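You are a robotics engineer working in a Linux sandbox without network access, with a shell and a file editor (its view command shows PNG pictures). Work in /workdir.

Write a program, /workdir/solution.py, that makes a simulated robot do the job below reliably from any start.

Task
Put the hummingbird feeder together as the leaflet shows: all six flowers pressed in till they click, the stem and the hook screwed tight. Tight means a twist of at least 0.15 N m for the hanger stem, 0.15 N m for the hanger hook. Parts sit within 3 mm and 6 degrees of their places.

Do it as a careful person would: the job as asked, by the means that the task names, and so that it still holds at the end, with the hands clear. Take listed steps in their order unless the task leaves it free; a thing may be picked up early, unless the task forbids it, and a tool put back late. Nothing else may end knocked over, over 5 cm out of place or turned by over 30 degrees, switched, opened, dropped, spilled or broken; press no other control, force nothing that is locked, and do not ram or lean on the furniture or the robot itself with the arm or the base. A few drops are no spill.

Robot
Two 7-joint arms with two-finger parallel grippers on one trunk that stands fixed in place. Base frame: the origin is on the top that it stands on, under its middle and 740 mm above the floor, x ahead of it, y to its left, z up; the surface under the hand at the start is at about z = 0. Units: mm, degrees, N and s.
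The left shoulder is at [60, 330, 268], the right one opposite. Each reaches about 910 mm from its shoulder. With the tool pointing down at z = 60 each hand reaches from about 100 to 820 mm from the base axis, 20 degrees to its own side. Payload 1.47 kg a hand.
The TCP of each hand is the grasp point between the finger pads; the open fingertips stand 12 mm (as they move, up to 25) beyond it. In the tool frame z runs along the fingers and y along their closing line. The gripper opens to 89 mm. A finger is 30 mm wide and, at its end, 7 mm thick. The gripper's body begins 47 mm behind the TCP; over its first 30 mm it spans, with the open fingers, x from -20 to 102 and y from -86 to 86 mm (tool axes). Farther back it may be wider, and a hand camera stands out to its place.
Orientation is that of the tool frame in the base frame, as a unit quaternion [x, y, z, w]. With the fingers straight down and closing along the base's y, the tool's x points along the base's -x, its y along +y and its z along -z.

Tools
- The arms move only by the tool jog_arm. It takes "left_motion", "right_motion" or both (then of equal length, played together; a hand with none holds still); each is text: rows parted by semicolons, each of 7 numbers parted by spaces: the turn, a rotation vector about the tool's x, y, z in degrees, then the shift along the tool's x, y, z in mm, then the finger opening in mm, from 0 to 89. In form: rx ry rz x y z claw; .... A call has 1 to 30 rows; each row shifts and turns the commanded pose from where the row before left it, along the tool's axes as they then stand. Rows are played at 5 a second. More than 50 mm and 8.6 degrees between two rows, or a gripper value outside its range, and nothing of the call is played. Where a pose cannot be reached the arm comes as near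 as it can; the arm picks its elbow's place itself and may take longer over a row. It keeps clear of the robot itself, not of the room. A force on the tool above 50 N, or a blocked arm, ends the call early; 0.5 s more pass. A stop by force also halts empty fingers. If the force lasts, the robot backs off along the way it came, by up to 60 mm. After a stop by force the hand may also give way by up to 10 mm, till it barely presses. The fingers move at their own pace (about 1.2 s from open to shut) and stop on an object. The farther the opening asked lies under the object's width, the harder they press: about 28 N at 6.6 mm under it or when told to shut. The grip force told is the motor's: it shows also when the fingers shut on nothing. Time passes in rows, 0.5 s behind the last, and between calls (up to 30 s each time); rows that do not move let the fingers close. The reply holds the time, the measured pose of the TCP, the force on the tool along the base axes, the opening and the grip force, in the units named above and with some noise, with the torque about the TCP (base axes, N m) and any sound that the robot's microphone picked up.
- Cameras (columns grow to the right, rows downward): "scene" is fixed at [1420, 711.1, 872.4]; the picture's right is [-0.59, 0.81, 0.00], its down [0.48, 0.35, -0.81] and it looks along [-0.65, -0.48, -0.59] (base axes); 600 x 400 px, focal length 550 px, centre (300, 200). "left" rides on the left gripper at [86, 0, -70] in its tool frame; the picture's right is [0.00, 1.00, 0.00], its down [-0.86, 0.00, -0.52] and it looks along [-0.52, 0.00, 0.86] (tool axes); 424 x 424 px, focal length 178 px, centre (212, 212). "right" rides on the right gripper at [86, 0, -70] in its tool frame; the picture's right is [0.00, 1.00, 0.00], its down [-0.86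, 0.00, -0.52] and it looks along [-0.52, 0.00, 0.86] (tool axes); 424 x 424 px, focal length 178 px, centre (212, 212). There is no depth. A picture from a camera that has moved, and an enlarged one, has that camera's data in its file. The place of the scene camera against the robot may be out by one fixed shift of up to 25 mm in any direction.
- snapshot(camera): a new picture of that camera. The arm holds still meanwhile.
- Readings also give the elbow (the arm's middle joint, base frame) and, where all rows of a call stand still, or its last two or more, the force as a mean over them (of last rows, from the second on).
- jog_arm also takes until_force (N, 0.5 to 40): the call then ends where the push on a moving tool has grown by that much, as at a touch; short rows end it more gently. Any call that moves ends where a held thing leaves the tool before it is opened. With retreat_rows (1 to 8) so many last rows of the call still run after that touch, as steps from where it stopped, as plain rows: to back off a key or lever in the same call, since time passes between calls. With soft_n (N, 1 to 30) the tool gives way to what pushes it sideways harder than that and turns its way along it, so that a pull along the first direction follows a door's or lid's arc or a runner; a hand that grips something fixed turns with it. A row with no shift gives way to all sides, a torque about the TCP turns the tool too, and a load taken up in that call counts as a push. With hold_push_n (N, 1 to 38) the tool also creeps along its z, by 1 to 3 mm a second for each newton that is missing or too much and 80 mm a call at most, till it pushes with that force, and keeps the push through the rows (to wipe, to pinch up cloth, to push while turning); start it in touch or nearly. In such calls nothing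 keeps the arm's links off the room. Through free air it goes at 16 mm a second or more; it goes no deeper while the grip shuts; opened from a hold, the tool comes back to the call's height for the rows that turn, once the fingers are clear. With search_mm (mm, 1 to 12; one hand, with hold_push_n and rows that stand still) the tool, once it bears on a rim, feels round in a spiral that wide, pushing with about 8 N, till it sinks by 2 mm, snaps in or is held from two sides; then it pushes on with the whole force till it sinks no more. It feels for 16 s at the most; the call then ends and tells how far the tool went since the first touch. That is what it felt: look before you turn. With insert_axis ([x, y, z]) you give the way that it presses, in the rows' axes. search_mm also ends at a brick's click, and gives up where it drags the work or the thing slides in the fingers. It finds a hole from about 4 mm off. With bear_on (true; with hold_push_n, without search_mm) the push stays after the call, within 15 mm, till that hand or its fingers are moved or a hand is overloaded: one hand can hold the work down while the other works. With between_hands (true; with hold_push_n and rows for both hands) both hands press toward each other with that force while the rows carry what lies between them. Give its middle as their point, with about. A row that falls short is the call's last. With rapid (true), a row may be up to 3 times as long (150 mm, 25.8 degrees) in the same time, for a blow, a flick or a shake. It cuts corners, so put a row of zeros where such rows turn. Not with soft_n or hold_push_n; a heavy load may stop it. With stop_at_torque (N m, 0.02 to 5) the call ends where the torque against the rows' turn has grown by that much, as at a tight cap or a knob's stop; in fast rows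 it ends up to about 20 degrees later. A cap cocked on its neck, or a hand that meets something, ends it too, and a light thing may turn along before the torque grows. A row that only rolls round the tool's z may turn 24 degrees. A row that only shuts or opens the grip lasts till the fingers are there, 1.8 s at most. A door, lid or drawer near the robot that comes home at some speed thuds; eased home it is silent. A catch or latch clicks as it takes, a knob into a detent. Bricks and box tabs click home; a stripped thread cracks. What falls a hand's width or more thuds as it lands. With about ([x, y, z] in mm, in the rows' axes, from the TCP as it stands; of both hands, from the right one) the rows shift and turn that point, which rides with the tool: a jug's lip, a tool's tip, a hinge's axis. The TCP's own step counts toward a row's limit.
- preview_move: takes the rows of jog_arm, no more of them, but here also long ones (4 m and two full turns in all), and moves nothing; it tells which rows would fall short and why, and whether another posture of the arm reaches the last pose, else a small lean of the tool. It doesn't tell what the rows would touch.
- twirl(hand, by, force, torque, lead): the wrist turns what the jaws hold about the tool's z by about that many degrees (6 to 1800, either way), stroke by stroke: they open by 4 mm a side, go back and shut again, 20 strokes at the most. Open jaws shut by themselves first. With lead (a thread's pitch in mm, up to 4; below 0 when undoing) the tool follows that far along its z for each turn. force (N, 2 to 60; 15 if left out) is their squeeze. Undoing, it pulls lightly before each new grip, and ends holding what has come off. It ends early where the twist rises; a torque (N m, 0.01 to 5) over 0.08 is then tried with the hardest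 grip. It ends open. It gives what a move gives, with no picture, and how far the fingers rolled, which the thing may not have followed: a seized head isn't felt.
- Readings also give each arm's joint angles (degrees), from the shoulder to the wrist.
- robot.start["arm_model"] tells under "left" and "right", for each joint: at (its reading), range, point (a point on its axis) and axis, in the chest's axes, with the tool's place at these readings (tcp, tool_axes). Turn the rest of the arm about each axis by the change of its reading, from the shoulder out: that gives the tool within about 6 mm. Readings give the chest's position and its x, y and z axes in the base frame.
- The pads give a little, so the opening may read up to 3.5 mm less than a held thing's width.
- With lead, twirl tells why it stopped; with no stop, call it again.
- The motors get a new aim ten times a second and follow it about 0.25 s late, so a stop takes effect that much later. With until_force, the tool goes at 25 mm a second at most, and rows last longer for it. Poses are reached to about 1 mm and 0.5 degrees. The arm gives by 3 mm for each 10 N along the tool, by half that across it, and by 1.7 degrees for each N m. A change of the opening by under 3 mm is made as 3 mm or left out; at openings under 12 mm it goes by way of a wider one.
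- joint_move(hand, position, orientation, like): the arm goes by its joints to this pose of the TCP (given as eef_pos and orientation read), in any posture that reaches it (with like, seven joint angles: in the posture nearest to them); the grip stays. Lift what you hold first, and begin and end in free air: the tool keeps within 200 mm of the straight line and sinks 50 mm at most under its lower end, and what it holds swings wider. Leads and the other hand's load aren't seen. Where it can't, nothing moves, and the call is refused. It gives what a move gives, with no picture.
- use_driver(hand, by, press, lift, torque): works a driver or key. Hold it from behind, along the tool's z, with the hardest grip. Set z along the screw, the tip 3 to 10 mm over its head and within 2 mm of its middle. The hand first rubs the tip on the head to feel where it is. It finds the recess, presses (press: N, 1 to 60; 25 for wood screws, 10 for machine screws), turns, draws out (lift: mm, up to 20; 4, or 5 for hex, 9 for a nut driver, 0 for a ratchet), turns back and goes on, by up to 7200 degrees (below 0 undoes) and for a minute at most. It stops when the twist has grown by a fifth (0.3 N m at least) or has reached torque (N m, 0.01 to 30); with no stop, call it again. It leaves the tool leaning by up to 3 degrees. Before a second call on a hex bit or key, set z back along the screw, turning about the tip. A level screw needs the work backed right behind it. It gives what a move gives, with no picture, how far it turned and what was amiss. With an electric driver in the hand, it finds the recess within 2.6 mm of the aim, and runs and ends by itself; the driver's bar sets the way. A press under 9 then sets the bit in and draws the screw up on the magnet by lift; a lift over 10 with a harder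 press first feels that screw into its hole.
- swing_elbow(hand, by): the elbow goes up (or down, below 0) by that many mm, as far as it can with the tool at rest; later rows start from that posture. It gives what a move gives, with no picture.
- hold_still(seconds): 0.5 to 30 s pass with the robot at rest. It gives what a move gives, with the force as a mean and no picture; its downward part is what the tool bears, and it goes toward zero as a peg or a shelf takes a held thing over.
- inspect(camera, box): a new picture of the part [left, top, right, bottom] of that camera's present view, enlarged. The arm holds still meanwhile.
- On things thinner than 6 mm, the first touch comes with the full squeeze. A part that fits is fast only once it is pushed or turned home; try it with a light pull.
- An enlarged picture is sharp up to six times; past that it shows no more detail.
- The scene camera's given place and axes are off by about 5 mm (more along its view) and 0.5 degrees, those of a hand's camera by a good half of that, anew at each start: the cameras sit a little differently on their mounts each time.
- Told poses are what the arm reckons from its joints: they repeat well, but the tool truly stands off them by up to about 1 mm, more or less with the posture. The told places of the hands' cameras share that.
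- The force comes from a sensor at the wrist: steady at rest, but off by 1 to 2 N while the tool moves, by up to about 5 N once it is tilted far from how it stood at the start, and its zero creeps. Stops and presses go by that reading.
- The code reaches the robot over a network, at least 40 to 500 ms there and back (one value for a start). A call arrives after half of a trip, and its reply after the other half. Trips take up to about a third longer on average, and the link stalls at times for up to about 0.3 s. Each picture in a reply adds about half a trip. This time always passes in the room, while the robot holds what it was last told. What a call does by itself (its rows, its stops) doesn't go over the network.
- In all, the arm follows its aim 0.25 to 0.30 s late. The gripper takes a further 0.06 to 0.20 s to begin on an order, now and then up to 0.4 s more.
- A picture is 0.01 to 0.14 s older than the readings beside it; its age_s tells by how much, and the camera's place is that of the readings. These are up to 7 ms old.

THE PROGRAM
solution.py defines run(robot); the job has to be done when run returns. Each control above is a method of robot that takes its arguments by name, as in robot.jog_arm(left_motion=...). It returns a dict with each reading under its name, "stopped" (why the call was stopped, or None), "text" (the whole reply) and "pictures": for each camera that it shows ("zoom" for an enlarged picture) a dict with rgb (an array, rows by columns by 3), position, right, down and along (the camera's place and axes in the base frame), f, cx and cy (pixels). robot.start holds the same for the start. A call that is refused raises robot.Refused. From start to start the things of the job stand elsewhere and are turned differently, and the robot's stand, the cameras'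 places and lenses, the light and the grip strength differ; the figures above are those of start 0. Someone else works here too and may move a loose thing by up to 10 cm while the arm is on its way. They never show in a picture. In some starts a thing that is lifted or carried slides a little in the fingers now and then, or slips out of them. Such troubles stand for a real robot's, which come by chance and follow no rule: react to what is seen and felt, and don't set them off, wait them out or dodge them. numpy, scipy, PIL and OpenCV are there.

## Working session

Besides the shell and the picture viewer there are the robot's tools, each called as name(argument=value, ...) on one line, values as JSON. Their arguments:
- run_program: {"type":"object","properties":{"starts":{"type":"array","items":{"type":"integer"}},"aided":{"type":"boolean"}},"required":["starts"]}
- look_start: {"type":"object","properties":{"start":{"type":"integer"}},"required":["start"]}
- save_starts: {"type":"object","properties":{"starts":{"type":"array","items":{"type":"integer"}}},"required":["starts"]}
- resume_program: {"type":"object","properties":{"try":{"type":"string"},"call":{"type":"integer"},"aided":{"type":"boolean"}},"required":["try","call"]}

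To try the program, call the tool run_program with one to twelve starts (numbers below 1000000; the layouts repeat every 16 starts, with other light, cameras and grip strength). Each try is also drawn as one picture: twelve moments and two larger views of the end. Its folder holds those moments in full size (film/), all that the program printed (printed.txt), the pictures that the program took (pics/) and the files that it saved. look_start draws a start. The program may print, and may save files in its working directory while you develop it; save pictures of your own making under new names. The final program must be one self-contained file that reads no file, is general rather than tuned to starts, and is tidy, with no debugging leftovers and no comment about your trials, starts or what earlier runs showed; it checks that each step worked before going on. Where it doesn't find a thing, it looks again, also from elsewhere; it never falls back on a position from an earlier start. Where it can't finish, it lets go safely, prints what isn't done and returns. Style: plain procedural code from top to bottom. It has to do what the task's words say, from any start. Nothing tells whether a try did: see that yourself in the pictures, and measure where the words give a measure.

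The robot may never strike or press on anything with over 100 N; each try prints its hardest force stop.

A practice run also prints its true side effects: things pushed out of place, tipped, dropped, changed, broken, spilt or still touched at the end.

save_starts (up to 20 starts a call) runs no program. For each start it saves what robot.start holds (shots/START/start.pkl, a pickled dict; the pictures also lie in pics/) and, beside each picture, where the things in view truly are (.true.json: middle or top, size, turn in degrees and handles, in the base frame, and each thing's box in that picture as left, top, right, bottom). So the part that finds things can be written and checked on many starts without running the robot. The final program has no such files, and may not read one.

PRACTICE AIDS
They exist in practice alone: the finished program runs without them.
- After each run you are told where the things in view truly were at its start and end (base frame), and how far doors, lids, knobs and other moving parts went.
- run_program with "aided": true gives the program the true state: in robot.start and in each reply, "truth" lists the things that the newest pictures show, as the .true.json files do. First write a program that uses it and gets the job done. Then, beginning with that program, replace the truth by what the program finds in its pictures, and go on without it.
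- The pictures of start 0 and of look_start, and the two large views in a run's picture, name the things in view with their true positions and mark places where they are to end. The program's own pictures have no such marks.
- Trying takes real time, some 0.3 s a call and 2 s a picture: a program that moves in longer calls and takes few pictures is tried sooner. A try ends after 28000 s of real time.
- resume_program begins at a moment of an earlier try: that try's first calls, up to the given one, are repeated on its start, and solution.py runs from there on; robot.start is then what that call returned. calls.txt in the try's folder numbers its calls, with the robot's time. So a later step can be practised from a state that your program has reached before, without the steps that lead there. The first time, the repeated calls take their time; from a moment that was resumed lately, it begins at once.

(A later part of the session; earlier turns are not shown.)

```bash
cd /workdir; cat src/f_arm.py src/g_see.py
```

```text
# ---------------------------------------------------------------- the arms

def chain(hand, joints):
    """Axes and points of an arm's joints, and the pose of its tool."""
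    arm = state["arms"][hand]
    R, offset = np.eye(3), state["chest"]
    axes, points = [], []
    for axis, point, change in zip(arm["axis"], arm["point"], joints - arm["at"]):
        axes.append(R @ axis)
        points.append(R @ point + offset)
        R = R @ turn(axis * change)
        offset = points[-1] - R @ point
    return np.array(axes), np.array(points), pose(R @ arm["tcp"] + offset, R @ arm["tool_axes"].T)


def shoulder(hand):
    return state["arms"][hand]["point"][0] + state["chest"]


def converge(hand, T, joints, caution=1, least=-180):
    """Joint angles near the given ones that reach T well inside their ranges; None if there are none."""
    low, high = state["arms"][hand]["range"].T
    low, high = low + caution * np.array([8, 8, 8, 25, 8, 8, 12]), high - caution * np.array([8, 8, 8, 12, 8, 8, 12])
    low[0] = max(low[0], least)
    freedom = np.array([1, 1, 0.15, 1, 1, 1, 2.0] if least == -180 else [0.15, 1, 1, 1, 1, 1, 2.0])
    for _ in range(25):
        axes, points, now = chain(hand, joints)
        error = np.concatenate([(T[:3, 3] - now[:3, 3]) / 5, np.degrees(cv2.Rodrigues(T[:3, :3] @ now[:3, :3].T)[0][:, 0])])
        if np.abs(error).max() < 0.1:
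            return joints
        J = np.vstack([np.radians(np.cross(axes, now[:3, 3] - points).T) / 5, axes.T]) * freedom
        step = freedom * (J.T @ np.linalg.solve(J @ J.T + 0.002 * np.eye(6), error))
        joints = np.clip(joints + step * min(1, 30 / np.abs(step).max()), low, high)
    return None


def shoulder_crowded(hand):
    """Whether the shoulder's housing may sweep into the leaflet when the first joint turns outward."""
    return "leaflet" not in state["fixtures"] or distances([shoulder(hand)], [leaflet_face()])[0] < 120


def posture(hand, T):
    """The most comfortable joint angles for a tool pose; None if it is out of reach."""
    wrist = T[:3, 3] - 247 * T[:3, 2] - shoulder(hand)
    if np.linalg.norm(wrist) > 725:
        return None
    side = 1 if hand == "left" else -1
    lean = T[:3, 2] @ np.cross(UP, unit(wrist * [1, 1, 0]))
    inward, roll = -side * bearing(wrist), side * wrap(heading_of(T) - bearing(wrist))
    for twist in (0, 70, -70) if abs(lean) > 0.3 else (0,):
        joints = converge(hand, T, np.array([inward, 20, 0, 110, twist, 45, roll]))
        if joints is not None and abs(joints[2]) < 45 and abs(joints[4]) < 125:
            if joints[0] < 22 and shoulder_crowded(hand):
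                tucked = converge(hand, T, joints + np.array([1, 0, -1, 0, 0, 0, 0]) * (22 - joints[0]), least=22)
                return joints if tucked is None or np.abs(tucked - joints).max() > 70 else tucked
            return joints
    return None


def clearance(hand, joints, points, blocks):
    """The least distance from the obstacles of an arm and of points that ride on its tool."""
    _, hinges, T = chain(hand, joints)
    hinges = np.column_stack([hinges, [62, 62, 62, 62, 82, 82, 55]])
    links = np.vstack([np.linspace(hinges[a], hinges[b], 8) for a, b in ((0, 2), (2, 3), (3, 4), (4, 6))])
    gaps = distances(np.vstack([links[:, :3], apply(T, points)]), blocks)
    return min((gaps[:len(links)] - links[:, 3]).min(), gaps[len(links):].min())


def raised(T, points, level):
    """A tool pose lifted until its points are above a level."""
    return shifted(T, UP * max(0, level - apply(T, points)[:, 2].min()))


def workable(hand, T, blocks):
    """Whether an arm can come down on a pose from above without touching anything."""
    body = hand_points(30)[hand_points(30)[:, 2] < -45]
    for stage in (T, raised(T, hand_points(30), 135)):
        joints = posture(hand, stage)
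        if joints is None or clearance(hand, joints, body, blocks) < 6:
            return False
    return True


def command(name, **arguments):
    """Call the robot and keep its readings."""
    reply = getattr(state["robot"], name)(**arguments)
    if "time" in reply:
        state["reading"] = reply
    return reply


def read(hand, name):
    return np.array(state["reading"][f"{hand}_{name}"], float)


def tool(hand):
    return pose(read(hand, "eef_pos"), Rotation.from_quat(read(hand, "orientation")).as_matrix())


def check_slip(hand, stopped):
    if "left the tool" in stopped and state["held"][hand]:
        kind, state["held"][hand] = state["held"][hand]["kind"], None
        raise RuntimeError(f"the {kind} has slipped out of the {hand} hand")


def play(hand, rows, loaded=False, **options):
    """Play rows of (turn, shift) and keep track of the commanded pose; tell why they were cut short, if so.

    While `loaded`, the tool is meant to stand off its commanded pose, pressing on something.
    """
    for first in range(0, len(rows), 30):
        batch = rows[first:first + 30]
        text = "; ".join(" ".join(f"{v:.3f}" for v in [*row, state["claw"][hand]]) for row in batch)
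        stopped = command("jog_arm", **{hand + "_motion": text}, **options)["stopped"]
        aimed, now = state["aimed"][hand], tool(hand)
        for row in batch:
            aimed = aimed @ pose(row[3:], turn(row[:3]))
        gap, twist = now[:3, 3] - aimed[:3, 3], turn_vector(now[:3, :3] @ aimed[:3, :3].T)
        astray = np.linalg.norm(gap) > 1.5 or np.linalg.norm(twist) > 1.2
        share = 1.0 if stopped else 0.0 if loaded else 1.0 if astray else 0.1
        state["aimed"][hand] = pose(aimed[:3, 3] + share * gap, turn(share * twist) @ aimed[:3, :3])
        if stopped:
            check_slip(hand, stopped)
            return stopped
    return None


def glide(hand, goal, step=30.0, **options):
    """Move the tool on a straight line to a pose."""
    start = state["aimed"][hand]
    shift = goal[:3, 3] - start[:3, 3]
    spin = turn_vector(start[:3, :3].T @ goal[:3, :3])
    count = int(max(np.linalg.norm(shift) / step, np.linalg.norm(spin) / 7)) + 1
    rows = [np.concatenate([spin, (start[:3, :3] @ turn(spin * k / count)).T @ shift]) / count for k in range(count)]
    return play(hand, rows + [np.zeros(6)], **options)


def slide(hand, shift, step=30.0, **options):
    """Shift the tool without turning it."""
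    return glide(hand, shifted(state["aimed"][hand], shift), step, **options)


def move(hand, goal, step=30.0, **options):
    """Glide to a pose with nothing in the way."""
    stopped = glide(hand, goal, step, **options)
    if stopped:
        raise RuntimeError(f"the {hand} hand was stopped: {stopped}")


def set_claw(hand, opening):
    """Drive the fingers to an opening and tell where they stopped."""
    state["claw"][hand] = float(np.clip(opening, 0, 89))
    play(hand, [np.zeros(6)] * 2)
    return float(read(hand, "grip_width"))


def swing(hand, T, joints, splits=2):
    """Go by the joints to a pose; in halves if the robot refuses the whole way."""
    try:
        stopped = command("joint_move", hand=hand, position=T[:3, 3].tolist(), like=joints.tolist(),
                          orientation=Rotation.from_matrix(T[:3, :3]).as_quat().tolist())["stopped"]
    except state["robot"].Refused:
        if not splits:
            return move(hand, T)
        half = (read(hand, "joint angles") + joints) / 2
        swing(hand, chain(hand, half)[2], half, splits - 1)
        return swing(hand, T, joints, splits - 1)
    state["aimed"][hand] = tool(hand) if stopped else T
    if stopped:
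        check_slip(hand, stopped)
        raise RuntimeError(f"the {hand} arm was stopped: {stopped}")


def aloft(hand, T, points, level):
    """A tool pose lifted to a level, and drawn in toward the shoulder as far as the arm's reach needs."""
    inward = unit((shoulder(hand) - T[:3, 3]) * [1, 1, 0])
    lifted = raised(T, points, level)
    for by in np.arange(0, 0.3 * (lifted[2, 3] - T[2, 3]) + 1, 6):
        if posture(hand, shifted(lifted, by * inward)) is not None:
            return shifted(lifted, by * inward)
    return lifted


def arm_blocks(hand):
    """A hand and its forearm as obstacles."""
    hinges = chain(hand, read(hand, "joint angles"))[1]
    forearm = np.vstack([np.linspace(hinges[3], hinges[4], 5), np.linspace(hinges[4], hinges[6], 3)[1:]])
    return hand_blocks(tool(hand), state["claw"][hand]) + [block(pose(at), [-55] * 3, [55] * 3, 55) for at in forearm]


def passes(points, poses, blocks):
    """Whether points that ride along straight lines between poses get no closer to things than they must."""
    gaps = [distances(apply(T, points), blocks).min() for a, b in zip(poses, poses[1:]) for T in np.linspace(a, b, 10)]
    return min(gaps) >= min(gaps[0] - 1, gaps[-1] - 1, 12) and max(gaps[0], gaps[-1]) > 0


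def steps_aside(hand, shifts):
    """For those of some shifts that a hand can make on a straight line, the pose and the posture that they lead to."""
    start, points, blocks = state["aimed"][hand], laden_points(hand), obstacles() + arm_blocks(OTHER[hand])
    ends = [(shifted(start, shift), converge(hand, shifted(start, shift), read(hand, "joint angles"), 0.5)) for shift in shifts]
    return [(T, joints) for T, joints in ends
            if joints is not None and clearance(hand, joints, points, blocks) > 12 and passes(points, [start, T], blocks)]


def route(hand, goal):
    """A way to above a goal, clear of everything: poses to glide out by, then poses and postures to swing to."""
    points, start, now = laden_points(hand), state["aimed"][hand], read(hand, "joint angles")
    other = arm_blocks(OTHER[hand])
    blocks = obstacles() + other
    levels = (135, 200, 260, 340)
    outward = bearing((start[:3, 3] + goal[:3, 3]) / 2 - shoulder(hand))
    detours = [pose(shoulder(hand) + turn(UP * way) @ [far, 0, 70], aim(way, 25))
               for way, far in ((outward, 560), (outward, 660), (bearing(start[:3, 3] - shoulder(hand)), 480), (0, 480))]
    detours = [[]] + [[(T, posture(hand, T))] for T in detours]
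    exits = [(backed(start, by), aloft(hand, backed(start, by), points, level)) for by in (0, 80, 160) for level in levels]
    exits = [(way, converge(hand, way[1], now, 0)) for way in exits if passes(points, [start, *way], other)]
    exits = [(way, posture(hand, way[1]) if joints is None else joints) for way, joints in exits]
    inward = unit((shoulder(hand) - start[:3, 3]) * [1, 1, 0])
    exits += [([T], joints) for T, joints in steps_aside(hand, [by * inward + rise * UP for by in (50, 110) for rise in (15, 70)])]
    lasts = [aloft(hand, goal, points, level) for level in levels]
    lasts = [(T, posture(hand, T)) for T in lasts if passes(points, [T, goal], other)]
    best = (0, None)
    for detour, first, last in product(detours, exits, lasts):
        stages = [first, *detour, last]
        if all(joints is not None for _, joints in stages):
            path = [joints for (_, a), (_, b) in zip(stages, stages[1:]) for joints in np.linspace(a, b, 14)[1:-1]]
            best = max(best, (min(clearance(hand, joints, points, blocks) for joints in path), stages), key=lambda way: way[0])
            if best[0] > 12:
                break
    if best[1] is None:
        raise RuntimeError(f"the {hand} arm has no free way")
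    return best[1][0][0], best[1][1:]


def travel(hand, goal):
    """Rise, swing across and come down on a pose."""
    way_out, stages = route(hand, goal)
    for T in way_out:
        if not np.allclose(T, state["aimed"][hand], atol=2):
            move(hand, T)
    for T, joints in stages:
        swing(hand, T, joints)
    if state["aimed"][hand][2, 3] > goal[2, 3] + 0.5:
        move(hand, goal, 25)


def park(hand):
    """Take a hand out to its own side, clear of the work."""
    place = np.array([330.0, np.sign(shoulder(hand)[1]) * 520, 300.0])
    if np.linalg.norm(state["aimed"][hand][:3, 3] - place) > 20:
        travel(hand, pose(place, aim(bearing(place - shoulder(hand)))))


# ---------------------------------------------------------------- pictures

def mounted(view):
    """Set the place of a hand's picture from the tool's pose and the camera's measured seat."""
    T, error = view["tool"], state["mount"][view["hand"]]
    view["origin"] = apply(T, CAMERA_PLACE + error[:3])
    view["axes"] = CAMERA_AXES @ (T[:3, :3] @ turn(error[3:])).T
    return view


def as_view(hand, picture):
    rgb = cv2.GaussianBlur((picture["rgb"] / state["white"][hand]).astype(np.float32), (0, 0), 0.7)
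    centre = np.array([picture["cx"], picture["cy"]]) - 0.5
    return mounted({"hand": hand, "tool": tool(hand), "rgb": rgb, "f": picture["f"], "centre": centre})


def snapshot(hand):
    return as_view(hand, command("snapshot", camera=hand)["pictures"][hand])


def close_up(hand, point, size):
    """An enlarged picture, `size` millimetres across, of the place round a point."""
    view = as_view(hand, state["robot"].start["pictures"][hand])
    half = np.clip(size / 2 * scale_at(view, point), 35, 211)
    middle = np.clip(project(view, point), half, 2 * view["centre"] - half)
    box = np.round(np.concatenate([middle - half, middle + half])).astype(int).tolist()
    return as_view(hand, command("inspect", camera=hand, box=box)["pictures"]["zoom"])


def tint(rgb, kind):
    """How much each pixel has of the colour of a kind of part; from 1 on it counts as that colour."""
    r, g, b = np.moveaxis(rgb + 3, -1, 0)
    if kind == "moat":
        return np.log(g / np.maximum(r, 0.9 * b)) / 0.25
    red = np.log(r / np.maximum(g, b)) / 0.75
    if kind == "cover":
        return red
    golden = np.log(g / b) / 0.69 * (g < 1.15 * r) * (r > 20)
    return np.maximum(red, golden) if kind == "dish" else golden


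def blobs(mask):
    """Labels of the connected parts of a mask, and for each its number, middle and area."""
    count, labels, stats, middles = cv2.connectedComponentsWithStats(mask.astype(np.uint8))
    return labels, [(k, middles[k], stats[k, 4]) for k in range(1, count)]


def cover_holes(view):
    """Pixels of the middles of the holes through the cover."""
    scale = view["scale"]
    redness = np.clip(view["rgb"][..., 0] - view["rgb"][..., 1:].max(2), 0, 255).astype(np.uint8)
    around = cv2.medianBlur(redness, int(20 * scale) | 1)
    labels, gaps = blobs((redness < 0.4 * around) & (around > 25))
    found = []
    for k, middle, area in gaps:
        if 15 < area / scale ** 2 < 160 and within(view, middle, 6 * scale):
            spread = np.sqrt(np.linalg.eigvalsh(np.cov(np.nonzero(labels == k))))
            if area > 0.93 * 4 * np.pi * spread.prod() and 6 < 4 * spread[1] / scale < 15:
                found.append(middle)
    return found


def flower_eyes(view, mask):
    """Pixels of the dark middles of flowers."""
    scale = view["scale"]
    light = np.minimum(view["rgb"].max(2), 255).astype(np.uint8)
    dark = mask & (light < 0.55 * cv2.medianBlur(light, int(8 * scale) | 1)) & (tint(view["rgb"], "flower") < 1.2)
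    return [middle for _, middle, area in blobs(dark)[1] if 3 < area / scale ** 2 < 26]


def disc(view, size):
    return cv2.getStructuringElement(cv2.MORPH_ELLIPSE, (int(size * view["scale"]) | 1,) * 2)


def coloured(view, tints, gap):
    """Where a picture has a colour, without specks and with gaps under `gap` square millimetres filled."""
    mask = cv2.morphologyEx((tints > 1).astype(np.uint8), cv2.MORPH_CLOSE, disc(view, 1))
    mask = cv2.morphologyEx(mask, cv2.MORPH_OPEN, disc(view, 1)) > 0
    labels, gaps = blobs(~mask)
    return mask | np.isin(labels, [k for k, _, area in gaps if area < gap * view["scale"] ** 2])


def prepared(view, kind, point, skip=None, margin=1):
    """A picture with the maps that the fit of a part near a point needs.

    The hand counts as hiding things, and so do other parts than `skip` that could be mistaken for it.
    """
    view = dict(view, scale=scale_at(view, point), tint=tint(view["rgb"], kind))
    mask = coloured(view, view["tint"], 2500 if kind == "moat" else 150)
    hidden = (view["rgb"].max(2) < 60) & (np.ptp(view["rgb"], axis=2) < 14) & ~mask
    hidden[max(0, int(view["centre"][1] + 0.69 * view["f"])):] = True
    for part in state["parts"]:
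        if part is not skip and part["kind"] in (("moat",) if kind == "moat" else GOLDEN):
            hidden |= cv2.dilate(silhouette(view, SHAPES[part["kind"]], part["pose"])[0], disc(view, 2 * margin)) > 0
    marks = flower_eyes(view, mask) if kind == "flower" else []
    if kind == "cover":
        golden = (tint(view["rgb"], "flower") > 1) & (view["tint"] < 1) | (tint(view["rgb"], "moat") > 1)
        golden = cv2.morphologyEx(coloured(view, 2 * golden, 150).astype(np.uint8), cv2.MORPH_CLOSE, disc(view, 12))
        labels, patches = blobs(golden)
        view["heads"] = [middle for _, middle, area in patches if area > 350 * view["scale"] ** 2]
        others = np.isin(labels, [k for k, _, area in patches if area > 150 * view["scale"] ** 2]).astype(np.uint8)
        others = cv2.dilate(others, disc(view, 3))
        hidden |= others > 0
        marks = [pixel for pixel in cover_holes(view) if not sample(others, [[pixel]])]
    return dict(view, mask=mask & ~hidden, hidden=hidden.astype(np.float32), marks=marks)


def middle_of(part):
    return apply(part["pose"], MIDDLES[part["kind"]])


def portrait(hand, part):
    """A prepared close picture of a part where it is thought to be."""
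    size = np.linalg.norm(np.ptp(np.vstack(SHAPES[part["kind"]]), axis=0)) + 25
    return prepared(close_up(hand, middle_of(part), size), part["kind"], middle_of(part), part)


def viewpoint(hand, point, offset, roll=0, tilts=(0, 12, 24, 36, 48, 60, -12, -24)):
    """A pose of a hand at which a point lies at `offset` in its tool frame, tilted no more than it must be."""
    blocks = obstacles()
    for share, tilt in product((1, 0.6), tilts):
        R = aim(bearing(point - shoulder(hand)), tilt) @ turn(UP * roll * share)
        T = pose(point - R @ offset, R)
        if distances(apply(T, laden_points(hand)), blocks).min() > 10 and workable(hand, T, blocks):
            return T
    return None


def look_from(hand, *view):
    T = viewpoint(hand, *view)
    if T is None:
        raise RuntimeError(f"the {hand} hand cannot look there")
    park(OTHER[hand])
    travel(hand, T)
```

```bash
cd /workdir; cat src/h_survey.py src/i_plan.py
```

```text
# ---------------------------------------------------------------- finding the peg board and the leaflet

def table_grid(z):
    x, y = np.meshgrid(np.arange(100, 900, 2.0), np.arange(-760, 760, 2.0), indexing="ij")
    return np.dstack([x, y, 0 * x + z])


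def seen_from_above(view, z):
    """A picture laid on the table at a height, and where it shows anything."""
    grid = table_grid(z)
    pixels = project(view, grid)
    colours = sample(view["rgb"], pixels) + 1
    shown = within(view, pixels) & (pixels[..., 1] < 335) & ((grid - view["origin"]) @ view["axes"][2] > 0)
    return colours, shown & (colours.max(2) > 0.4 * np.median(colours[shown].max(1)))


def whiteness(view, z):
    """A map of the table: 1 where it is white, -1 where it is wood, 0 where it is not seen."""
    colours, shown = seen_from_above(view, z)
    blue = np.log(colours[..., 2] / colours[..., 0])
    return np.clip((blue - np.percentile(blue[shown], 25) - 0.27) / 0.1, -1, 1) * shown


def balance(view):
    """Learn a camera's colour cast from the white things on the table."""
    colours = seen_from_above(view, 10)[0]
    white = np.median(colours[(whiteness(view, 10) > 0.9) & (colours.max(2) < 250)], axis=0)
    state["white"][view["hand"]] *= white / white.mean()


def match_patches(chart, patches):
    """The pose at which rectangles (x from, x to, y from, y to, value) fit a map best, and how well."""
    x, y = np.meshgrid(*2 * [np.arange(-240, 241, 2.0)], indexing="ij")
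    pattern = np.zeros(x.shape, np.float32)
    for x0, x1, y0, y1, value in patches:
        pattern[(x > x0) & (x < x1) & (y > y0) & (y < y1)] = value
    best = (0, pose())
    for yaw in range(-30, 31):
        turned = cv2.warpAffine(pattern, cv2.getRotationMatrix2D((120, 120), yaw, 1), pattern.shape)
        scores = cv2.filter2D(chart, -1, turned, borderType=cv2.BORDER_CONSTANT) / np.abs(pattern).sum()
        place = np.unravel_index(scores.argmax(), scores.shape)
        if scores[place] > best[0]:
            best = (scores[place], pose([100 + 2 * place[0], 2 * place[1] - 760, 0], turn(UP * yaw)))
    return best


def find_fixtures(views):
    """Find the peg board and the foot of the leaflet in wide pictures; the red cover counts as white."""
    board = [(-177, 177, -152, 152, -1), (-165, 165, -140, 140, 1), (-153, 153, -128, 128, 0),
             (15, 135, -110, 110, 0.3), (29, 51, -96, 96, -2), (99, 121, -96, 96, -2)]
    leaflet = [(-16, 16, -237, 237, -1), (-16, 0, -213, 213, 1)]
    for name, z, patches in (("board", 10, board), ("leaflet", 0, leaflet)):
        chart = np.clip(sum(whiteness(view, z) for view in views), -1, 1).astype(np.float32)
        if name == "leaflet":
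            chart[table_grid(0)[..., 0] > 520] = 0
        for colours, shown in [seen_from_above(view, z) for view in views if name == "board"]:
            chart[shown & (tint(colours, "cover") > 1)] = 1
        score, T = match_patches(chart, patches)
        if score > 0.4:
            state["fixtures"][name] = T


def survey():
    """Look over the whole table with both hands: find the peg board, the leaflet, the cover and the dish."""
    for x in (540, 480, 590):
        views = []
        for hand, tilt, places in (("left", 15, (350, 110)), ("right", 5, (-90, -330))):
            park(OTHER[hand])
            set_claw(hand, 89)
            for y in places:
                travel(hand, pose([x, y, 300], aim(0, tilt + (x > 540) * 10)))
                views.append(snapshot(hand))
            balance(views[-1])
        find_fixtures(views)
        if len(state["fixtures"]) == 2 and spot_red_parts(views):
            return
    raise RuntimeError("the peg board, the leaflet, the cover and the dish are not all to be seen")


# ---------------------------------------------------------------- finding the dish and the cover

def known(kind, fitted=None):
    """The known parts of a kind; only those on the feeder, or only the loose ones, if asked."""
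    return [part for part in state["parts"] if part["kind"] == kind and fitted in (None, part["fitted"])]


def remember(kind, T, fitted=False):
    state["parts"].append({"kind": kind, "pose": T, "fitted": fitted})
    return state["parts"][-1]


def forget(parts):
    state["parts"] = [part for part in state["parts"] if all(part is not gone for gone in parts)]


def relocate(part, T):
    """Note a part's new pose; what is fitted to it goes along."""
    change = T @ inverse(part["pose"])
    for other in state["parts"]:
        if other["fitted"] and part["fitted"]:
            other["pose"] = change @ other["pose"]
    part["pose"] = T


def on_table(view, pixel):
    """Whether a pixel shows the table within reach, rather than the leaflet or the room."""
    point = at_height(view, pixel, 20)
    sight = np.linspace(view["origin"], point, 60)
    return 200 < point[0] < 850 and abs(point[1]) < 700 and distances(sight, [leaflet_face()]).min() > 6


def red_places(view, kind):
    """Where a wide picture shows the cover, or the dish's red post, each with its radius."""
    red = (tint(view["rgb"], "cover") > 1).astype(np.uint8)
    circles = []
    for contour in cv2.findContours(red, cv2.RETR_EXTERNAL, cv2.CHAIN_APPROX_NONE)[0]:
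        if cv2.contourArea(contour) > 12 and on_table(view, contour[:, 0].mean(0)):
            middle, radius = cv2.minEnclosingCircle(at_height(view, contour[:, 0], 24)[:, :2].astype(np.float32))
            circles.append((np.array([*middle, 0.0]), radius, cv2.contourArea(contour)))
    covers = [(place, area) for place, radius, area in circles if 60 < radius < 130]
    posts = [(place, area) for place, radius, area in circles
             if 6 < radius < 32 and all(span(place, cover) > 130 for cover, _ in covers)]
    return covers if kind == "cover" else posts


def spot_red_parts(views):
    """Note roughly where the cover and the dish are; tell whether both are known."""
    for kind in ("cover",) if known("cover", True) else ("cover", "dish"):
        places = [found for view in views for found in red_places(view, kind)]
        if kind == "dish":
            places = [found for found in places if span(found[0], known("cover")[0]["pose"][:3, 3]) > 130]
        if not places:
            return kind == "dish" and bool(known("dish"))
        part = (known(kind) or [remember(kind, pose(UP * 10 * (kind == "cover")), kind == "dish")])[0]
        place = max(places, key=lambda found: found[1])[0]
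        relocate(part, pose(place + UP * part["pose"][2, 3], part["pose"][:3, :3]))
    return True


def square_up(view, T):
    """Turn the cover's pose so that its holes lie at the holes and flowers in a picture."""
    seen = [at_height(view, pixel, T[2, 3] + z) for name, z in (("marks", 10), ("heads", 22)) for pixel in view[name]]
    phases = [np.exp(6j * np.radians(bearing(point))) for point in apply(inverse(T), np.reshape(seen, (-1, 3)))
              if abs(np.hypot(*point[:2]) - 54) < 12]
    return T @ pose(R=turn(UP * np.degrees(np.angle(sum(phases))) / 6))


def locate(hand, part):
    """Measure where the dish or the cover stands, following it if it has been moved; return the picture."""
    kind = part["kind"]

    def settled(T):
        for reach in (10, 3):
            T = refine([view], kind, T, STANDING, reach=reach)
            T = square_up(view, T) if kind == "cover" else T
        return T

    for roll in (0, 25, -60, 60):
        look_from(hand, middle_of(part), (-10, 0, 180), roll)
        before = part["pose"]
        places = [place for place, _ in red_places(snapshot(hand), kind)] or [before[:3, 3] * [1, 1, 0]]
        rough = pose(min(places, key=lambda place: span(place, before[:3, 3])) + UP * before[2, 3], before[:3, :3])
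        view = portrait(hand, dict(part, pose=rough))
        T = max(settled(before), settled(rough), key=lambda T: agreement([view], kind, T))
        share = agreement([view], kind, T)
        relocate(part, T if share > 0.7 else rough)
        if share > 0.83 and span(T[:3, 3], before[:3, 3]) < 40:
            return view
    raise RuntimeError(f"the {kind} is not to be seen clearly")


def calibrate(hand, cover):
    """Measure how the cover lies from four sides; if it lies level, also how the hand's camera sits on its mount."""
    views, mount, first = [], state["mount"][hand].copy(), hand not in state["calibrated"]
    for offset, roll, tilts in (((0, 50, 150), 0, (35, 48, 24, 12)), ((0, 0, 150), 110, (0, 12, 24, 36, 48)),
                                ((0, 0, 150), -110, (0, 12, 24, 36, 48)), ((0, -25, 90), -20, (0, 12, 24, 36, 48))):
        look_from(hand, middle_of(cover), offset, roll, tilts)
        views.append(portrait(hand, cover))
    T = refine(views, "cover", cover["pose"], (9, 9, 20, 10, 10, 30), reach=14, calibrate=first)
    level = COVER_FOOT if cover["fitted"] else min((0, 10, COVER_FOOT), key=lambda z: abs(T[2, 3] - 2 - z))
    lies_level = cover["fitted"] or (angle(T[:3, 2], UP) < 1.5 and abs(T[2, 3] - 2 - level) < 6)
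    if lies_level:
        state["mount"][hand] = mount.copy()
        T = refine([mounted(view) for view in views], "cover", shifted(upright(T), UP * (level - T[2, 3])),
                   (9, 9, 0.1, 0.03, 0.03, 30), reach=8, calibrate=first)
    if min(agreement([mounted(view)], "cover", T) for view in views) < 0.65:
        state["mount"][hand] = mount
        raise RuntimeError("the cover cannot be measured where it lies")
    relocate(cover, T)
    if lies_level:
        state["calibrated"].add(hand)


# ---------------------------------------------------------------- finding the small parts

def strangers(view):
    """Pixels of the patches of a picture's colour that no known part explains, the largest first."""
    patches = blobs(cv2.morphologyEx(view["mask"].astype(np.uint8), cv2.MORPH_CLOSE, disc(view, 9)))[1]
    return [pixel for _, pixel, area in sorted(patches, key=lambda patch: -patch[2])
            if area > 110 * view["scale"] ** 2 and on_table(view, pixel)]


def crossings(views, point):
    """Places near a point where the lines of sight to unexplained patches of two pictures meet."""
    places = []
    for pixels in product(*[strangers(view)[:6] for view in views]):
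        place = intersect(views, pixels)
        if span(place, point) < 80 and -5 < place[2] < 200:
            miss = max(np.linalg.norm(project(view, place) - pixel) / view["scale"] for view, pixel in zip(views, pixels))
            places.append((span(place, point) + 4 * miss, tuple(place)))
    return [np.array(place) for _, place in sorted(places)]


def examine(hand, colour, point):
    """Look closely from two sides at a patch of colour, and remember the part that it proves to be."""
    kinds = ["moat"] if colour == "moat" else [kind for kind in GOLDEN if kind == "flower" or not known(kind, True)]
    best = (0.78, None, None)
    for rolls in ((50, -50), (-85, 15)):
        views = []
        for T in [viewpoint(hand, point, (0, 0, 150), roll) for roll in rolls]:
            if T is not None and all(strangers(view) for view in views):
                travel(hand, T)
                views.append(prepared(close_up(hand, point, 150), colour, point))
        if len(views) < 2 or not strangers(views[1]):
            break
        for middle, kind in product(crossings(views, point)[:2] + [point], kinds):
            if best[0] < 0.93:
                T, share = identify(views, kind, middle)
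                best = max(best, (share / USUAL_AGREEMENT[kind], kind, T), key=lambda fit: fit[0])
        if best[0] > 0.9 or not best[1]:
            break
        point = apply(best[2], MIDDLES[best[1]])
    _, kind, T = best
    if kind:
        forget([] if kind == "flower" else known(kind, False))
        remember(kind, T)
    else:
        state["unclear"].append(point)


def take_stock(hand, view, centre):
    """Forget the loose parts that a picture shows to be gone, and examine what is new in it."""
    for part in [part for kind in USUAL_AGREEMENT for part in known(kind, False)]:
        seen = prepared(view, part["kind"], centre, part)
        shape = (silhouette(seen, SHAPES[part["kind"]], part["pose"])[0] > 0) & (seen["hidden"] == 0)
        if shape.sum() > 200 * seen["scale"] ** 2 and seen["mask"][shape].mean() < 0.15:
            forget([part])
    for colour in ("flower", "moat"):
        visited = []
        while len(visited) < 14:
            places = [at_height(view, pixel, 22) for pixel in strangers(prepared(view, colour, centre, margin=7))]
            places = [place for place in places if all(span(place, other) > 6 for other in visited)]
            if not places:
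                break
            visited.append(places[0])
            examine(hand, colour, places[0])


def find(kind):
    """The loose parts of a kind: looked for round the peg board first, then all over the table."""
    board, feeder = state["fixtures"]["board"][:3, 3], known("dish")[0]["pose"][:3, 3]
    for hand, centre in (("left", board), ("right", feeder), ("left", board + [-90, 130, 0]), ("left", board + [80, 100, 0]),
                         ("left", feeder), ("right", np.array([540.0, -420.0, 0.0])), ("right", (board + feeder) / 2)):
        set_claw(hand, 89)
        look_from(hand, centre + 20 * UP, (-70, 0, 290))
        take_stock(hand, close_up(hand, centre, 540), centre)
        if known(kind, False):
            return known(kind, False)
    shove_feeder(state["unclear"])
    raise RuntimeError(f"no loose {kind} is to be seen")


def open_holes(hand):
    """Look at the cover on the dish, note the flowers that stand in it, and return the holes seen open."""
    cover = known("cover")[0]
    forget(known("flower", True))
    view = locate(hand, cover)
    holes, seen = apply(cover["pose"], circle(54.1, 6) + 12.5 * UP), sighted_marks(view, "cover", cover["pose"], 3)
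    for hole in [hole for k, hole in enumerate(holes) if k not in seen]:
        forget([part for part in known("flower", False) if span(middle_of(part), hole) < 30])
        flowers = prepared(view, "flower", hole)
        fits = [refine([flowers], "flower", pose(hole - 7 * UP, turn(UP * roll)), (3, 3, 0.02, 0.02, 0.02, 30), reach=5)
                for roll in (0, 24, 48)]
        T = max(fits, key=lambda T: agreement([flowers], "flower", T))
        if agreement([flowers], "flower", T) > 0.72 and span(T[:3, 3], hole) < 3.5:
            remember("flower", T, True)
    take_stock(hand, view, middle_of(cover))
    return [holes[k] for k in seen]


# ---------------------------------------------------------------- choosing how to hold a part
# A grasp is the tool's pose in the part's frame, the width gripped, a cost, and a name for its family:
# the grasps of a family differ only by a turn about the part's axis.

@cache
def grasps(kind):
    found = []
    for (height, width, dislike), tilt, aside, (deep, shallowness) in product(
            GRIPS[kind], range(-168, 181, 12), (0, -8, 8), ((3, 3), (6, 1), (11, 0), (16, 0.2))):
        for heading in range(0, 360, 15):
            R = aim(heading, tilt)
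            G = pose(height * UP - R @ [aside, 0, finger_reach(width) - deep], R)
            found.append((G, width, dislike + shallowness + abs(aside) / 4, (height, tilt, aside, deep)))
    return found


def final_grasps(kind):
    """The grasps with which a part can be put on the feeder: from straight above if it is screwed or heavy."""
    height = GRIPS[kind][0][0]
    if kind in SCREWED:
        return [grasp for grasp in grasps(kind) if grasp[3] == (height, 0, 0, 16)]
    if kind == "cover":
        return [grasp for grasp in grasps(kind) if grasp[3] == (height, 0, 0, 6)]
    return [grasp for grasp in grasps(kind) if grasp[3][0] == height and -12 <= grasp[3][1] <= 60]


def rough_grasps(part):
    """Grasps from above on any two opposite spots of a part, good only for taking it out of a tight place."""
    points = apply(part["pose"], np.vstack(SHAPES[part["kind"]]))
    found = []
    for heading in range(0, 360, 10):
        R = turn(UP * heading)
        local = points @ R
        for x, z in product(local[:, 0].mean() + np.arange(-24, 25, 4), np.arange(points[:, 2].min() + 1.5, points[:, 2].max() - 4, 1.5)):
            between = local[abs(local[:, 0] - x) < 15]
            gripped = between[between[:, 2] > z]
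            if len(gripped) < 20 or not 15 < np.ptp(gripped[:, 1]) < 70 or np.ptp(between[:, 1]) > np.ptp(gripped[:, 1]) + 1:
                continue
            low, high = gripped[:, 1].min(), gripped[:, 1].max()
            a, b = gripped[gripped[:, 1] < low + 0.5], gripped[gripped[:, 1] > high - 0.5]
            skew = np.linalg.norm(a[:, None, ::2] - b[:, ::2], axis=2).min() / (high - low)
            edge, deep = max(abs(side[:, 0] - x).min() for side in (a, b)), min(side[:, 2].max() for side in (a, b)) - z
            if skew < 0.3 and edge < 12:
                width = round(high - low)
                T = pose(R @ [x, (low + high) / 2, z + finger_reach(width)], aim(heading))
                found.append((inverse(part["pose"]) @ T, width, 12 * skew + edge / 4 + 1.5 * max(0, 4 - deep), None))
    return found


def fits_hand(kind, grasp):
    """Whether the fingers close on the place meant, with the rest of the part out of their way."""
    G, width = grasp[:2]
    return distances(np.vstack(SHAPES[kind]), hand_blocks(G, width)).min() > -1.4


def tightness(T, opening, blocks):
    """A cost that grows as the hand at a pose comes close to things; infinite if it would touch them."""
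    gap = distances(apply(T, hand_points(opening)), blocks).min()
    return 1.5 * max(0, 5 - gap) if gap > 1 else np.inf


def near(blocks, point, radius=220):
    return [one for one in blocks if distances([point], [one])[0] < radius]


def best_grasp(hand, part, choices, further_cost):
    """The best of some grasps with which a hand can take a part where it lies; None if there is none."""
    kind, P = part["kind"], part["pose"]
    if span(P[:3, 3], shoulder(hand)) > 880:
        return None
    blocks = obstacles(part) + [floor(lowest(kind, P))]
    close = near(blocks, middle_of(part))
    leans = [angle(P[:3, :3] @ G[:3, 2], -UP) for G, *_ in choices]
    queue = sorted((grasp[2] + lean / 15, k, False) for k, (grasp, lean) in enumerate(zip(choices, leans)) if lean < 50)
    while queue:
        cost, k, rated = heapq.heappop(queue)
        T = P @ choices[k][0]
        if rated:
            if workable(hand, T, blocks) and workable(hand, backed(T, 45), blocks):
                return choices[k]
            continue
        cost += tightness(T, choices[k][1] + 7, close) + abs(wrap(heading_of(T) - bearing(T[:3, 3] - shoulder(hand)))) / 120
        cost += sum(6 for failed in state["failed grasps"]
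                    if span(failed[:3, 3], T[:3, 3]) < 25 and abs(failed[:3, 1] @ T[:3, 1]) > 0.9)
        if cost < np.inf and fits_hand(kind, choices[k]):
            cost += further_cost(choices[k])
            if cost < np.inf:
                heapq.heappush(queue, (cost, k, True))
    return None


def peeking(T, kind):
    """The pose, behind and above a placing pose, from which the camera sees past the held part."""
    back = 0 if kind == "cover" else 35 + BOUNDS[kind][0][0]
    return shifted(T, turn(UP * heading_of(T)) @ [-back, 0, 40])


def placing(hand, kind, held, width, target, roll=0, spare=0):
    """The cost and the tool pose of setting a held part at a pose, turned about the vertical as suits best.

    The arm must have `spare` millimetres of reach left there.
    """
    blocks, farther = obstacles(), spare * unit((target[:3, 3] - shoulder(hand)) * [1, 1, 0])
    close = near(blocks, target[:3, 3])
    options = []
    for yaw in range(0, 360, 15):
        T = pose(target[:3, 3], turn(UP * yaw) @ target[:3, :3]) @ inverse(held)
        if np.linalg.norm(T[:3, 3] - 247 * T[:3, 2] - shoulder(hand)) < 725:
            away = wrap(heading_of(T) - bearing(T[:3, 3] - shoulder(hand)) - roll)
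            options.append((abs(away) / 60 + tightness(T, width + 6, close), yaw, T))
    for cost, _, T in sorted(options):
        if cost < np.inf and all(workable(hand, stage, blocks) for stage in (shifted(T, farther), peeking(T, kind))):
            return cost, T
    return np.inf, None


def meeting(kind, given, width, room):
    """For a part in the left hand: a grasp for the right one, and a pose in the air at which both can hold it."""
    blocks, giving = obstacles(), hand_blocks(given, width + 8)
    feeder = known("dish")[0]["pose"][:3, 3]
    places = [np.array([x, y, 230.0]) for x, y in product((540, 620), (40, 130, 220)) if span(feeder, np.array([x, y, 0])) > 140]
    options = []
    for grasp in final_grasps(kind):
        gap = min(distances(apply(backed(grasp[0], by), hand_points(grasp[1] + 12)), giving).min() for by in (0, 20))
        if gap > room and fits_hand(kind, grasp):
            for place, heading, tilt in product(places, range(0, 360, 30), (0, 30)):
                M = pose(place, aim(heading, tilt)) @ inverse(grasp[0])
                strain = [angle((M @ G)[:3, 2], aim(bearing(place - shoulder(hand)), 45)[:, 2])
                          for hand, G in zip(HANDS, (given, grasp[0]))]
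                if max(strain) < 75:
                    options.append((sum(strain) / 20 + grasp[2] + max(0, 12 - gap), len(options), grasp, M))
    for _, _, grasp, M in sorted(options)[:40]:
        if all(workable(hand, backed(M @ G, by), blocks) for hand, G in zip(HANDS, (given, grasp[0])) for by in (0, 60)):
            return grasp, M
    return None


def free_places(kind):
    """Places where a part can be set down: on the peg board, within reach of both arms if may be, then beside it."""
    board, blocks = state["fixtures"]["board"], [one for one in obstacles() if one[1][0] < 160]
    places = []
    for xs, ys, z in ((range(-135, -5, 20), range(-110, 111, 20), 10), (range(-140, 141, 40), (-225, -185, 185), 0)):
        grid = apply(board, list(product(xs, ys, [z + 22])))
        room = distances(grid, blocks)
        scores = np.minimum(room, 60 if kind in ("flower", "hook") else 75) + np.minimum(distances(grid, [leaflet_face()]), 130) / 4
        scores -= np.linalg.norm(grid - shoulder("right"), axis=1) / 15
        places += [grid[k] - 22 * UP for k in np.argsort(-scores)[:12] if room[k] > 25]
    return places
```

```bash
cd /workdir; cat src/j_handle.py
```

```text
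# ---------------------------------------------------------------- taking and carrying parts

def holds(hand):
    """Whether the fingers still stand on the part that they took."""
    held = state["held"][hand]
    return held is not None and read(hand, "grip_width") > max(held["width"] - 6, 1.0)


def carried(hand):
    """The pose of the part in a hand, which must still be there."""
    if not holds(hand):
        raise RuntimeError(f"the {state['held'][hand]['kind']} has slipped out of the {hand} hand")
    return tool(hand) @ state["held"][hand]["pose"]


def grip(hand, kind, T, grasp):
    """Bring the open fingers round a part and close them on it."""
    G, width = grasp[:2]
    goal = T @ G
    move(hand, backed(goal, (goal[:3, 3] - state["aimed"][hand][:3, 3]) @ goal[:3, 2] - 3))
    bumped = glide(hand, goal, 5, until_force=5) and np.linalg.norm(tool(hand)[:3, 3] - goal[:3, 3]) > 2.5
    if bumped or not max(width - 6, 1.0) < set_claw(hand, width - 11) < width + 4:
        state["failed grasps"].append(goal)
        set_claw(hand, width + 7)
        move(hand, backed(state["aimed"][hand], 45))
        raise RuntimeError(f"the {hand} hand did not get hold of the {kind}")
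    held = inverse(tool(hand)) @ T
    held[1, 3] = inverse(G)[1, 3]
    state["held"][hand] = {"kind": kind, "pose": held, "width": width, "rest": T}


def pick(hand, part, grasp):
    """Go to a part, see that it is still there, lift it, and bring it in from the table's edge."""
    kind = part["kind"]
    park(OTHER[hand])
    set_claw(hand, grasp[1] + 7)
    travel(hand, backed(part["pose"] @ grasp[0], 45))
    view = portrait(hand, part)
    T = refine([view], kind, part["pose"], (2, 2, 0.2, 0.5, 0.5, 3), reach=3)
    if kind == "cover":
        there = agreement([view], kind, T) > 0.8 or len(sighted_marks(view, kind, T, 2)) > 1
    else:
        there = agreement([view], kind, T) > 0.65 * USUAL_AGREEMENT[kind]
        forget([part])
    if not there:
        raise RuntimeError(f"the {kind} is no longer where it was")
    grip(hand, kind, T, grasp)
    forget([part])
    move(hand, shifted(state["aimed"][hand], 40 * UP), 10)
    inward = state["fixtures"]["board"][0, 3] - state["aimed"][hand][0, 3]
    ways = steps_aside(hand, [[share * inward, 0, rise] for share in (1, 0.6) for rise in (5, 25)]) if inward < -40 else []
    if ways and kind != "cover":
        move(hand, ways[0][0], 25)


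def let_go(hand, away=45 * UP):
    """Open the fingers a little, and draw the hand off."""
    set_claw(hand, state["held"][hand]["width"] + 6)
    state["held"][hand] = None
    move(hand, shifted(state["aimed"][hand], away), 15)


def set_down(hand, places, rest=None):
    """Put a held part down on the first of some places that will do, lying as it lay or turned as `rest`."""
    held = state["held"][hand]
    kind, R = held["kind"], (held["rest"] if rest is None else rest)[:3, :3]
    for place in places:
        T = placing(hand, kind, held["pose"], held["width"], pose(place + UP * (6 - lowest(kind, pose(R=R))), R))[1]
        if T is not None:
            travel(hand, shifted(T, 15 * UP))
            slide(hand, -26 * UP, 4, until_force=3)
            if kind == "cover":
                remember(kind, carried(hand))
            return let_go(hand)
    raise RuntimeError(f"there is no room to put the {kind} down")


def measure_held(hand, other_eyes=()):
    """See how the held part really sits in the fingers."""
    held, now = state["held"][hand], tool(hand)
    kind, T = held["kind"], carried(hand)
    views = [portrait(eye, {"kind": kind, "pose": T}) for eye in (hand, *other_eyes)]
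    across = unit(np.cross(now[:3, 1], T[:3, 2]))
    frame = np.column_stack([across, np.cross(T[:3, 2], across), T[:3, 2]])
    snug = refine(views, kind, T, (0.6, 0.6, 0.3, 1, 1.5, 20), frame, reach=2.5)
    slid = refine(views, kind, T, (5, 0.6, 5, 1, 15, 20), frame, reach=8)
    T = slid if agreement(views, kind, slid) > agreement(views, kind, snug) + 0.04 else snug
    held["pose"] = inverse(now) @ T


def hand_over():
    """Pass the part in the left hand to the right one, in the air."""
    held = state["held"]["left"]
    kind = held["kind"]
    measure_held("left")
    plan = meeting(kind, inverse(held["pose"]), held["width"], 3.5)
    if plan is None:
        raise RuntimeError(f"the {kind} cannot be handed over")
    grasp, M = plan
    set_claw("right", grasp[1] + 12)
    travel("left", M @ inverse(held["pose"]))
    travel("right", backed(M @ grasp[0], 55))
    measure_held("left")
    part = {"kind": kind, "pose": carried("left")}
    T = refine([portrait("right", part)], kind, part["pose"], (1.5, 1.5, 0.5, 1, 1, 3), reach=3)
    grip("right", kind, T, grasp)
    state["held"]["right"]["rest"] = upright(T)
    let_go("left", -60 * tool("left")[:3, 2])
    measure_held("right", ["left"])
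    park("left")


def shove_feeder(places):
    """If something lies under the feeder's perch ring at one of some places, push the feeder away from it by the ring."""
    centre, state["unclear"] = on_feeder(0), []
    places = [place for place in places if 65 < span(place, centre) < 150]
    if not places:
        return
    place = places[-1] * [1, 1, 0]
    blocks = obstacles(*[part for part in state["parts"] if part["fitted"] or span(middle_of(part), place) < 1])
    blocks.append(block(pose(place), (-18, -18, 0), (18, 18, 30), 18))
    rims = np.vstack([circle(70, 24) + 5 * UP, circle(107, 24) + 32 * UP])
    pushes = [far * way for far in (70, 45) for way in circle(1, 24) if way @ (centre - place) > 0
              and distances(centre + far * way + rims, blocks[:-1]).min() > 1]
    for push, hand, roll in product(sorted(pushes, key=lambda push: -span(centre + push, place)), HANDS[::-1], (90, -90, 180)):
        T = pose(centre - 132 * unit(push) + UP * (20 + finger_reach(0)), aim(bearing(push) + roll))
        ways = [shifted(T, share * (push + 15 * unit(push))) for share in (0, 0.25, 0.5, 0.75, 1)]
        if all(tightness(way, 0, blocks) < np.inf for way in ways) and all(workable(hand, way, blocks) for way in ways[::4]):
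            park(OTHER[hand])
            set_claw(hand, 0)
            travel(hand, shifted(T, 30 * UP))
            if not glide(hand, T, 5, until_force=4):
                glide(hand, ways[-1], 5, until_force=7)
            move(hand, shifted(state["aimed"][hand], 50 * UP - 8 * unit(push)))
            set_claw(hand, 89)
            locate(hand, known("cover")[0])
            return


def fetch(parts, targets):
    """Get one of some parts into a hand that can put it at one of some poses; return that hand."""
    kind = parts[0]["kind"]
    hands = ("right",) if kind in ("cover", *SCREWED) else HANDS
    finals, costs = final_grasps(kind), {}

    def placing_cost(hand, k, grasp):
        G, width, _, family = grasp
        if (hand, k, family) not in costs:
            costs[hand, k, family] = placing(hand, kind, inverse(G), width, targets[k], spare=8)[0]
        return costs[hand, k, family]

    for hand, k, part in product(hands, range(len(targets)), parts):
        grasp = best_grasp(hand, part, finals, lambda grasp: placing_cost(hand, k, grasp))
        if grasp:
            pick(hand, part, grasp)
            return hand
    for part in parts if kind in SCREWED else []:
        grasp = best_grasp("left", part, grasps(kind), lambda grasp: 0 if meeting(kind, *grasp[:2], 5) else np.inf)
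        if grasp:
            pick("left", part, grasp)
            hand_over()
            return "right"
    for hand, part in product(HANDS, [part for part in parts if kind == "flower" and part["pose"][2, 2] < 0]):
        grasp = best_grasp(hand, part, [grasp for grasp in grasps(kind) if grasp[3][:2] == (4, 156)], lambda grasp: 0)
        if grasp:
            pick(hand, part, grasp)
            set_down(hand, free_places(kind), pose(R=aim(0, 63)) @ state["held"][hand]["pose"])
            raise RuntimeError("a flower that lay on its face had to be turned over first")
    for hand, part in product(HANDS, parts):
        grasp = best_grasp(hand, part, rough_grasps(part), lambda grasp: 0)
        if grasp:
            pick(hand, part, grasp)
            set_down(hand, free_places(kind))
            raise RuntimeError(f"the {kind} had to be taken out into the open first")
    shove_feeder([middle_of(part) for part in parts if kind != "cover" and middle_of(part)[2] < PLATE_TOP])
    raise RuntimeError(f"the {kind} cannot be gripped where it lies")


def over(hand, foot):
    """The tool pose nearest to the present one that holds the part upright with its foot at a point."""
    held = state["held"][hand]["pose"]
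    return pose(foot, upright(state["aimed"][hand] @ held)[:3, :3]) @ inverse(held)


def present(hand, targets, roll=0):
    """Carry the held part to where the camera sees both it and the first of some poses in reach; return that pose."""
    held = state["held"][hand]
    for target in targets:
        T = placing(hand, held["kind"], held["pose"], held["width"], target, roll)[1]
        if T is not None:
            travel(hand, shifted(peeking(T, held["kind"]), UP * 25 * (held["kind"] in ("cover", "moat"))))
            measure_held(hand)
            return target
    raise RuntimeError(f"the {held['kind']} cannot be brought to its place")


def lower(hand, point, depth, force=3.0):
    """Lower the held part from just above a point until it touches; tell how deep below the point its foot came."""
    move(hand, over(hand, point + 3 * UP), 12)
    slide(hand, -(depth + 3) * UP, 2.5 if depth < 12 else 5, until_force=force)
    return point[2] - carried(hand)[2, 3]


def feel_in(hand, point, depth, enough, force=3.0):
    """Lower the held part into or onto its place, trying round about if it lands on the rim."""
    for offset in [0 * UP, *circle(1.2, 4), *circle(2.4, 7, 45)]:
        if lower(hand, point + offset, depth, force) > enough:
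            return
        slide(hand, UP * max(3, point[2] + 3 - carried(hand)[2, 3]))
    raise RuntimeError(f"the {state['held'][hand]['kind']} does not go into its place")


def find_stud(hand, top, skip=None):
    """Measure where the end of a threaded stud is."""
    view = prepared(close_up(hand, top, 50), "stud", top, skip)
    T = refine([view], "stud", pose(top), STANDING, reach=5)
    if agreement([view], "stud", T) < 0.33:
        raise RuntimeError("the stud is not to be seen in its place")
    return T[:3, 3]


# ---------------------------------------------------------------- screwing

def twist(hand, axis, by, step, push=0.0, feed=0.0, **options):
    """Turn the tool clockwise about an upright line, pressed down by `push` and sinking by `feed` millimetres."""
    start = state["aimed"][hand]
    count = int(abs(by) / step) + 1
    poses = [start, shifted(start, -push * UP)]
    for share in np.arange(1, count + 1) / count:
        poses.append(pose(axis - (push + feed * share) * UP, turn(-UP * by * share)) @ shifted(start, -axis))
    steps = [inverse(a) @ b for a, b in zip(poses, poses[1:])]
    rows = [np.concatenate([turn_vector(T[:3, :3]) * ([0, 0, 1] if step > 8 else 1), T[:3, 3]]) for T in steps]
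    return play(hand, rows, loaded=True, **options)


def borne(hand):
    """The upward force on the tool at rest."""
    command("hold_still", seconds=0.6)
    return read(hand, "force")[2]


def start_thread(hand, stud):
    """Set the held part on a stud and turn it until a light pull shows that the thread has caught."""
    for offset in [0 * UP, 0 * UP, *circle(1.3, 4), *circle(2.2, 4, 45)]:
        axis = stud + offset
        move(hand, over(hand, axis + 5 * UP), 12)
        twist(hand, axis, -150 - read(hand, "joint angles")[6], 8)
        free = borne(hand)
        lower(hand, axis, 6)
        twist(hand, axis, 300, 8, push=4, feed=0.8)
        slide(hand, 8 * UP, 2, loaded=True)
        if borne(hand) < free - 1.0:
            slide(hand, -4 * UP, 2, loaded=True)
            return axis
    raise RuntimeError(f"the thread of the {state['held'][hand]['kind']} does not catch")


def grip_anew(hand, axis, part):
    """Let go of a part on its thread, roll the hand back as far as it may go, and grip again."""
    kind, now = part["kind"], state["aimed"][hand]
    width, room = GRIPS[kind][0][1], read(hand, "joint angles")[6] + 160
    set_claw(hand, 42 if kind == "hook" else width + 10)
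    move(hand, pose([*axis[:2], now[2, 3]], aim(heading_of(now))))
    twist(hand, axis, -(room // 180 * 180 if kind == "hook" else room), 23)
    found = set_claw(hand, 0)
    if found < 1:
        forget([part])
    if not max(width - 6, 1.0) < found < width + 4:
        raise RuntimeError(f"the {kind} is not felt on its stud")


def tighten(hand, axis, torque, push):
    """Bear down and turn slowly; tell whether the part resisted with the torque asked."""
    slide(hand, -push * UP, 6, loaded=True)
    if twist(hand, axis, 70, 2.5, stop_at_torque=torque):
        return True
    slide(hand, push * UP, loaded=True)
    return False


def screw_tight(hand, part, axis):
    """Run a part down its thread, stroke by stroke, until it is seated and tight."""
    for _ in range(22):
        grip_anew(hand, axis, part)
        by = 160 - read(hand, "joint angles")[6]
        if not twist(hand, axis, by, 12, push=5, feed=by / 330, stop_at_torque=0.1):
            slide(hand, 5 * UP, loaded=True)
            continue
        grip_anew(hand, axis, part)
        if tighten(hand, axis, *TIGHTENING[part["kind"]]):
            return
    raise RuntimeError(f"the {part['kind']} does not come tight")


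def rest_on(hand, axis, height, opening):
    """Let go of a screwed part and set the fingertips on top of it, to feel that it is all the way down."""
    set_claw(hand, 42)
    seated = axis * [1, 1, 0] + UP * (height + finger_reach(opening))
    move(hand, pose(seated + 9 * UP, aim(heading_of(state["aimed"][hand]))))
    twist(hand, axis, min(0, -read(hand, "joint angles")[6]), 23)
    set_claw(hand, opening)
    if not slide(hand, -15 * UP, 3, until_force=3) or abs(tool(hand)[2, 3] - seated[2]) > 2.5:
        raise RuntimeError("the screwed part is not felt at its height")
```

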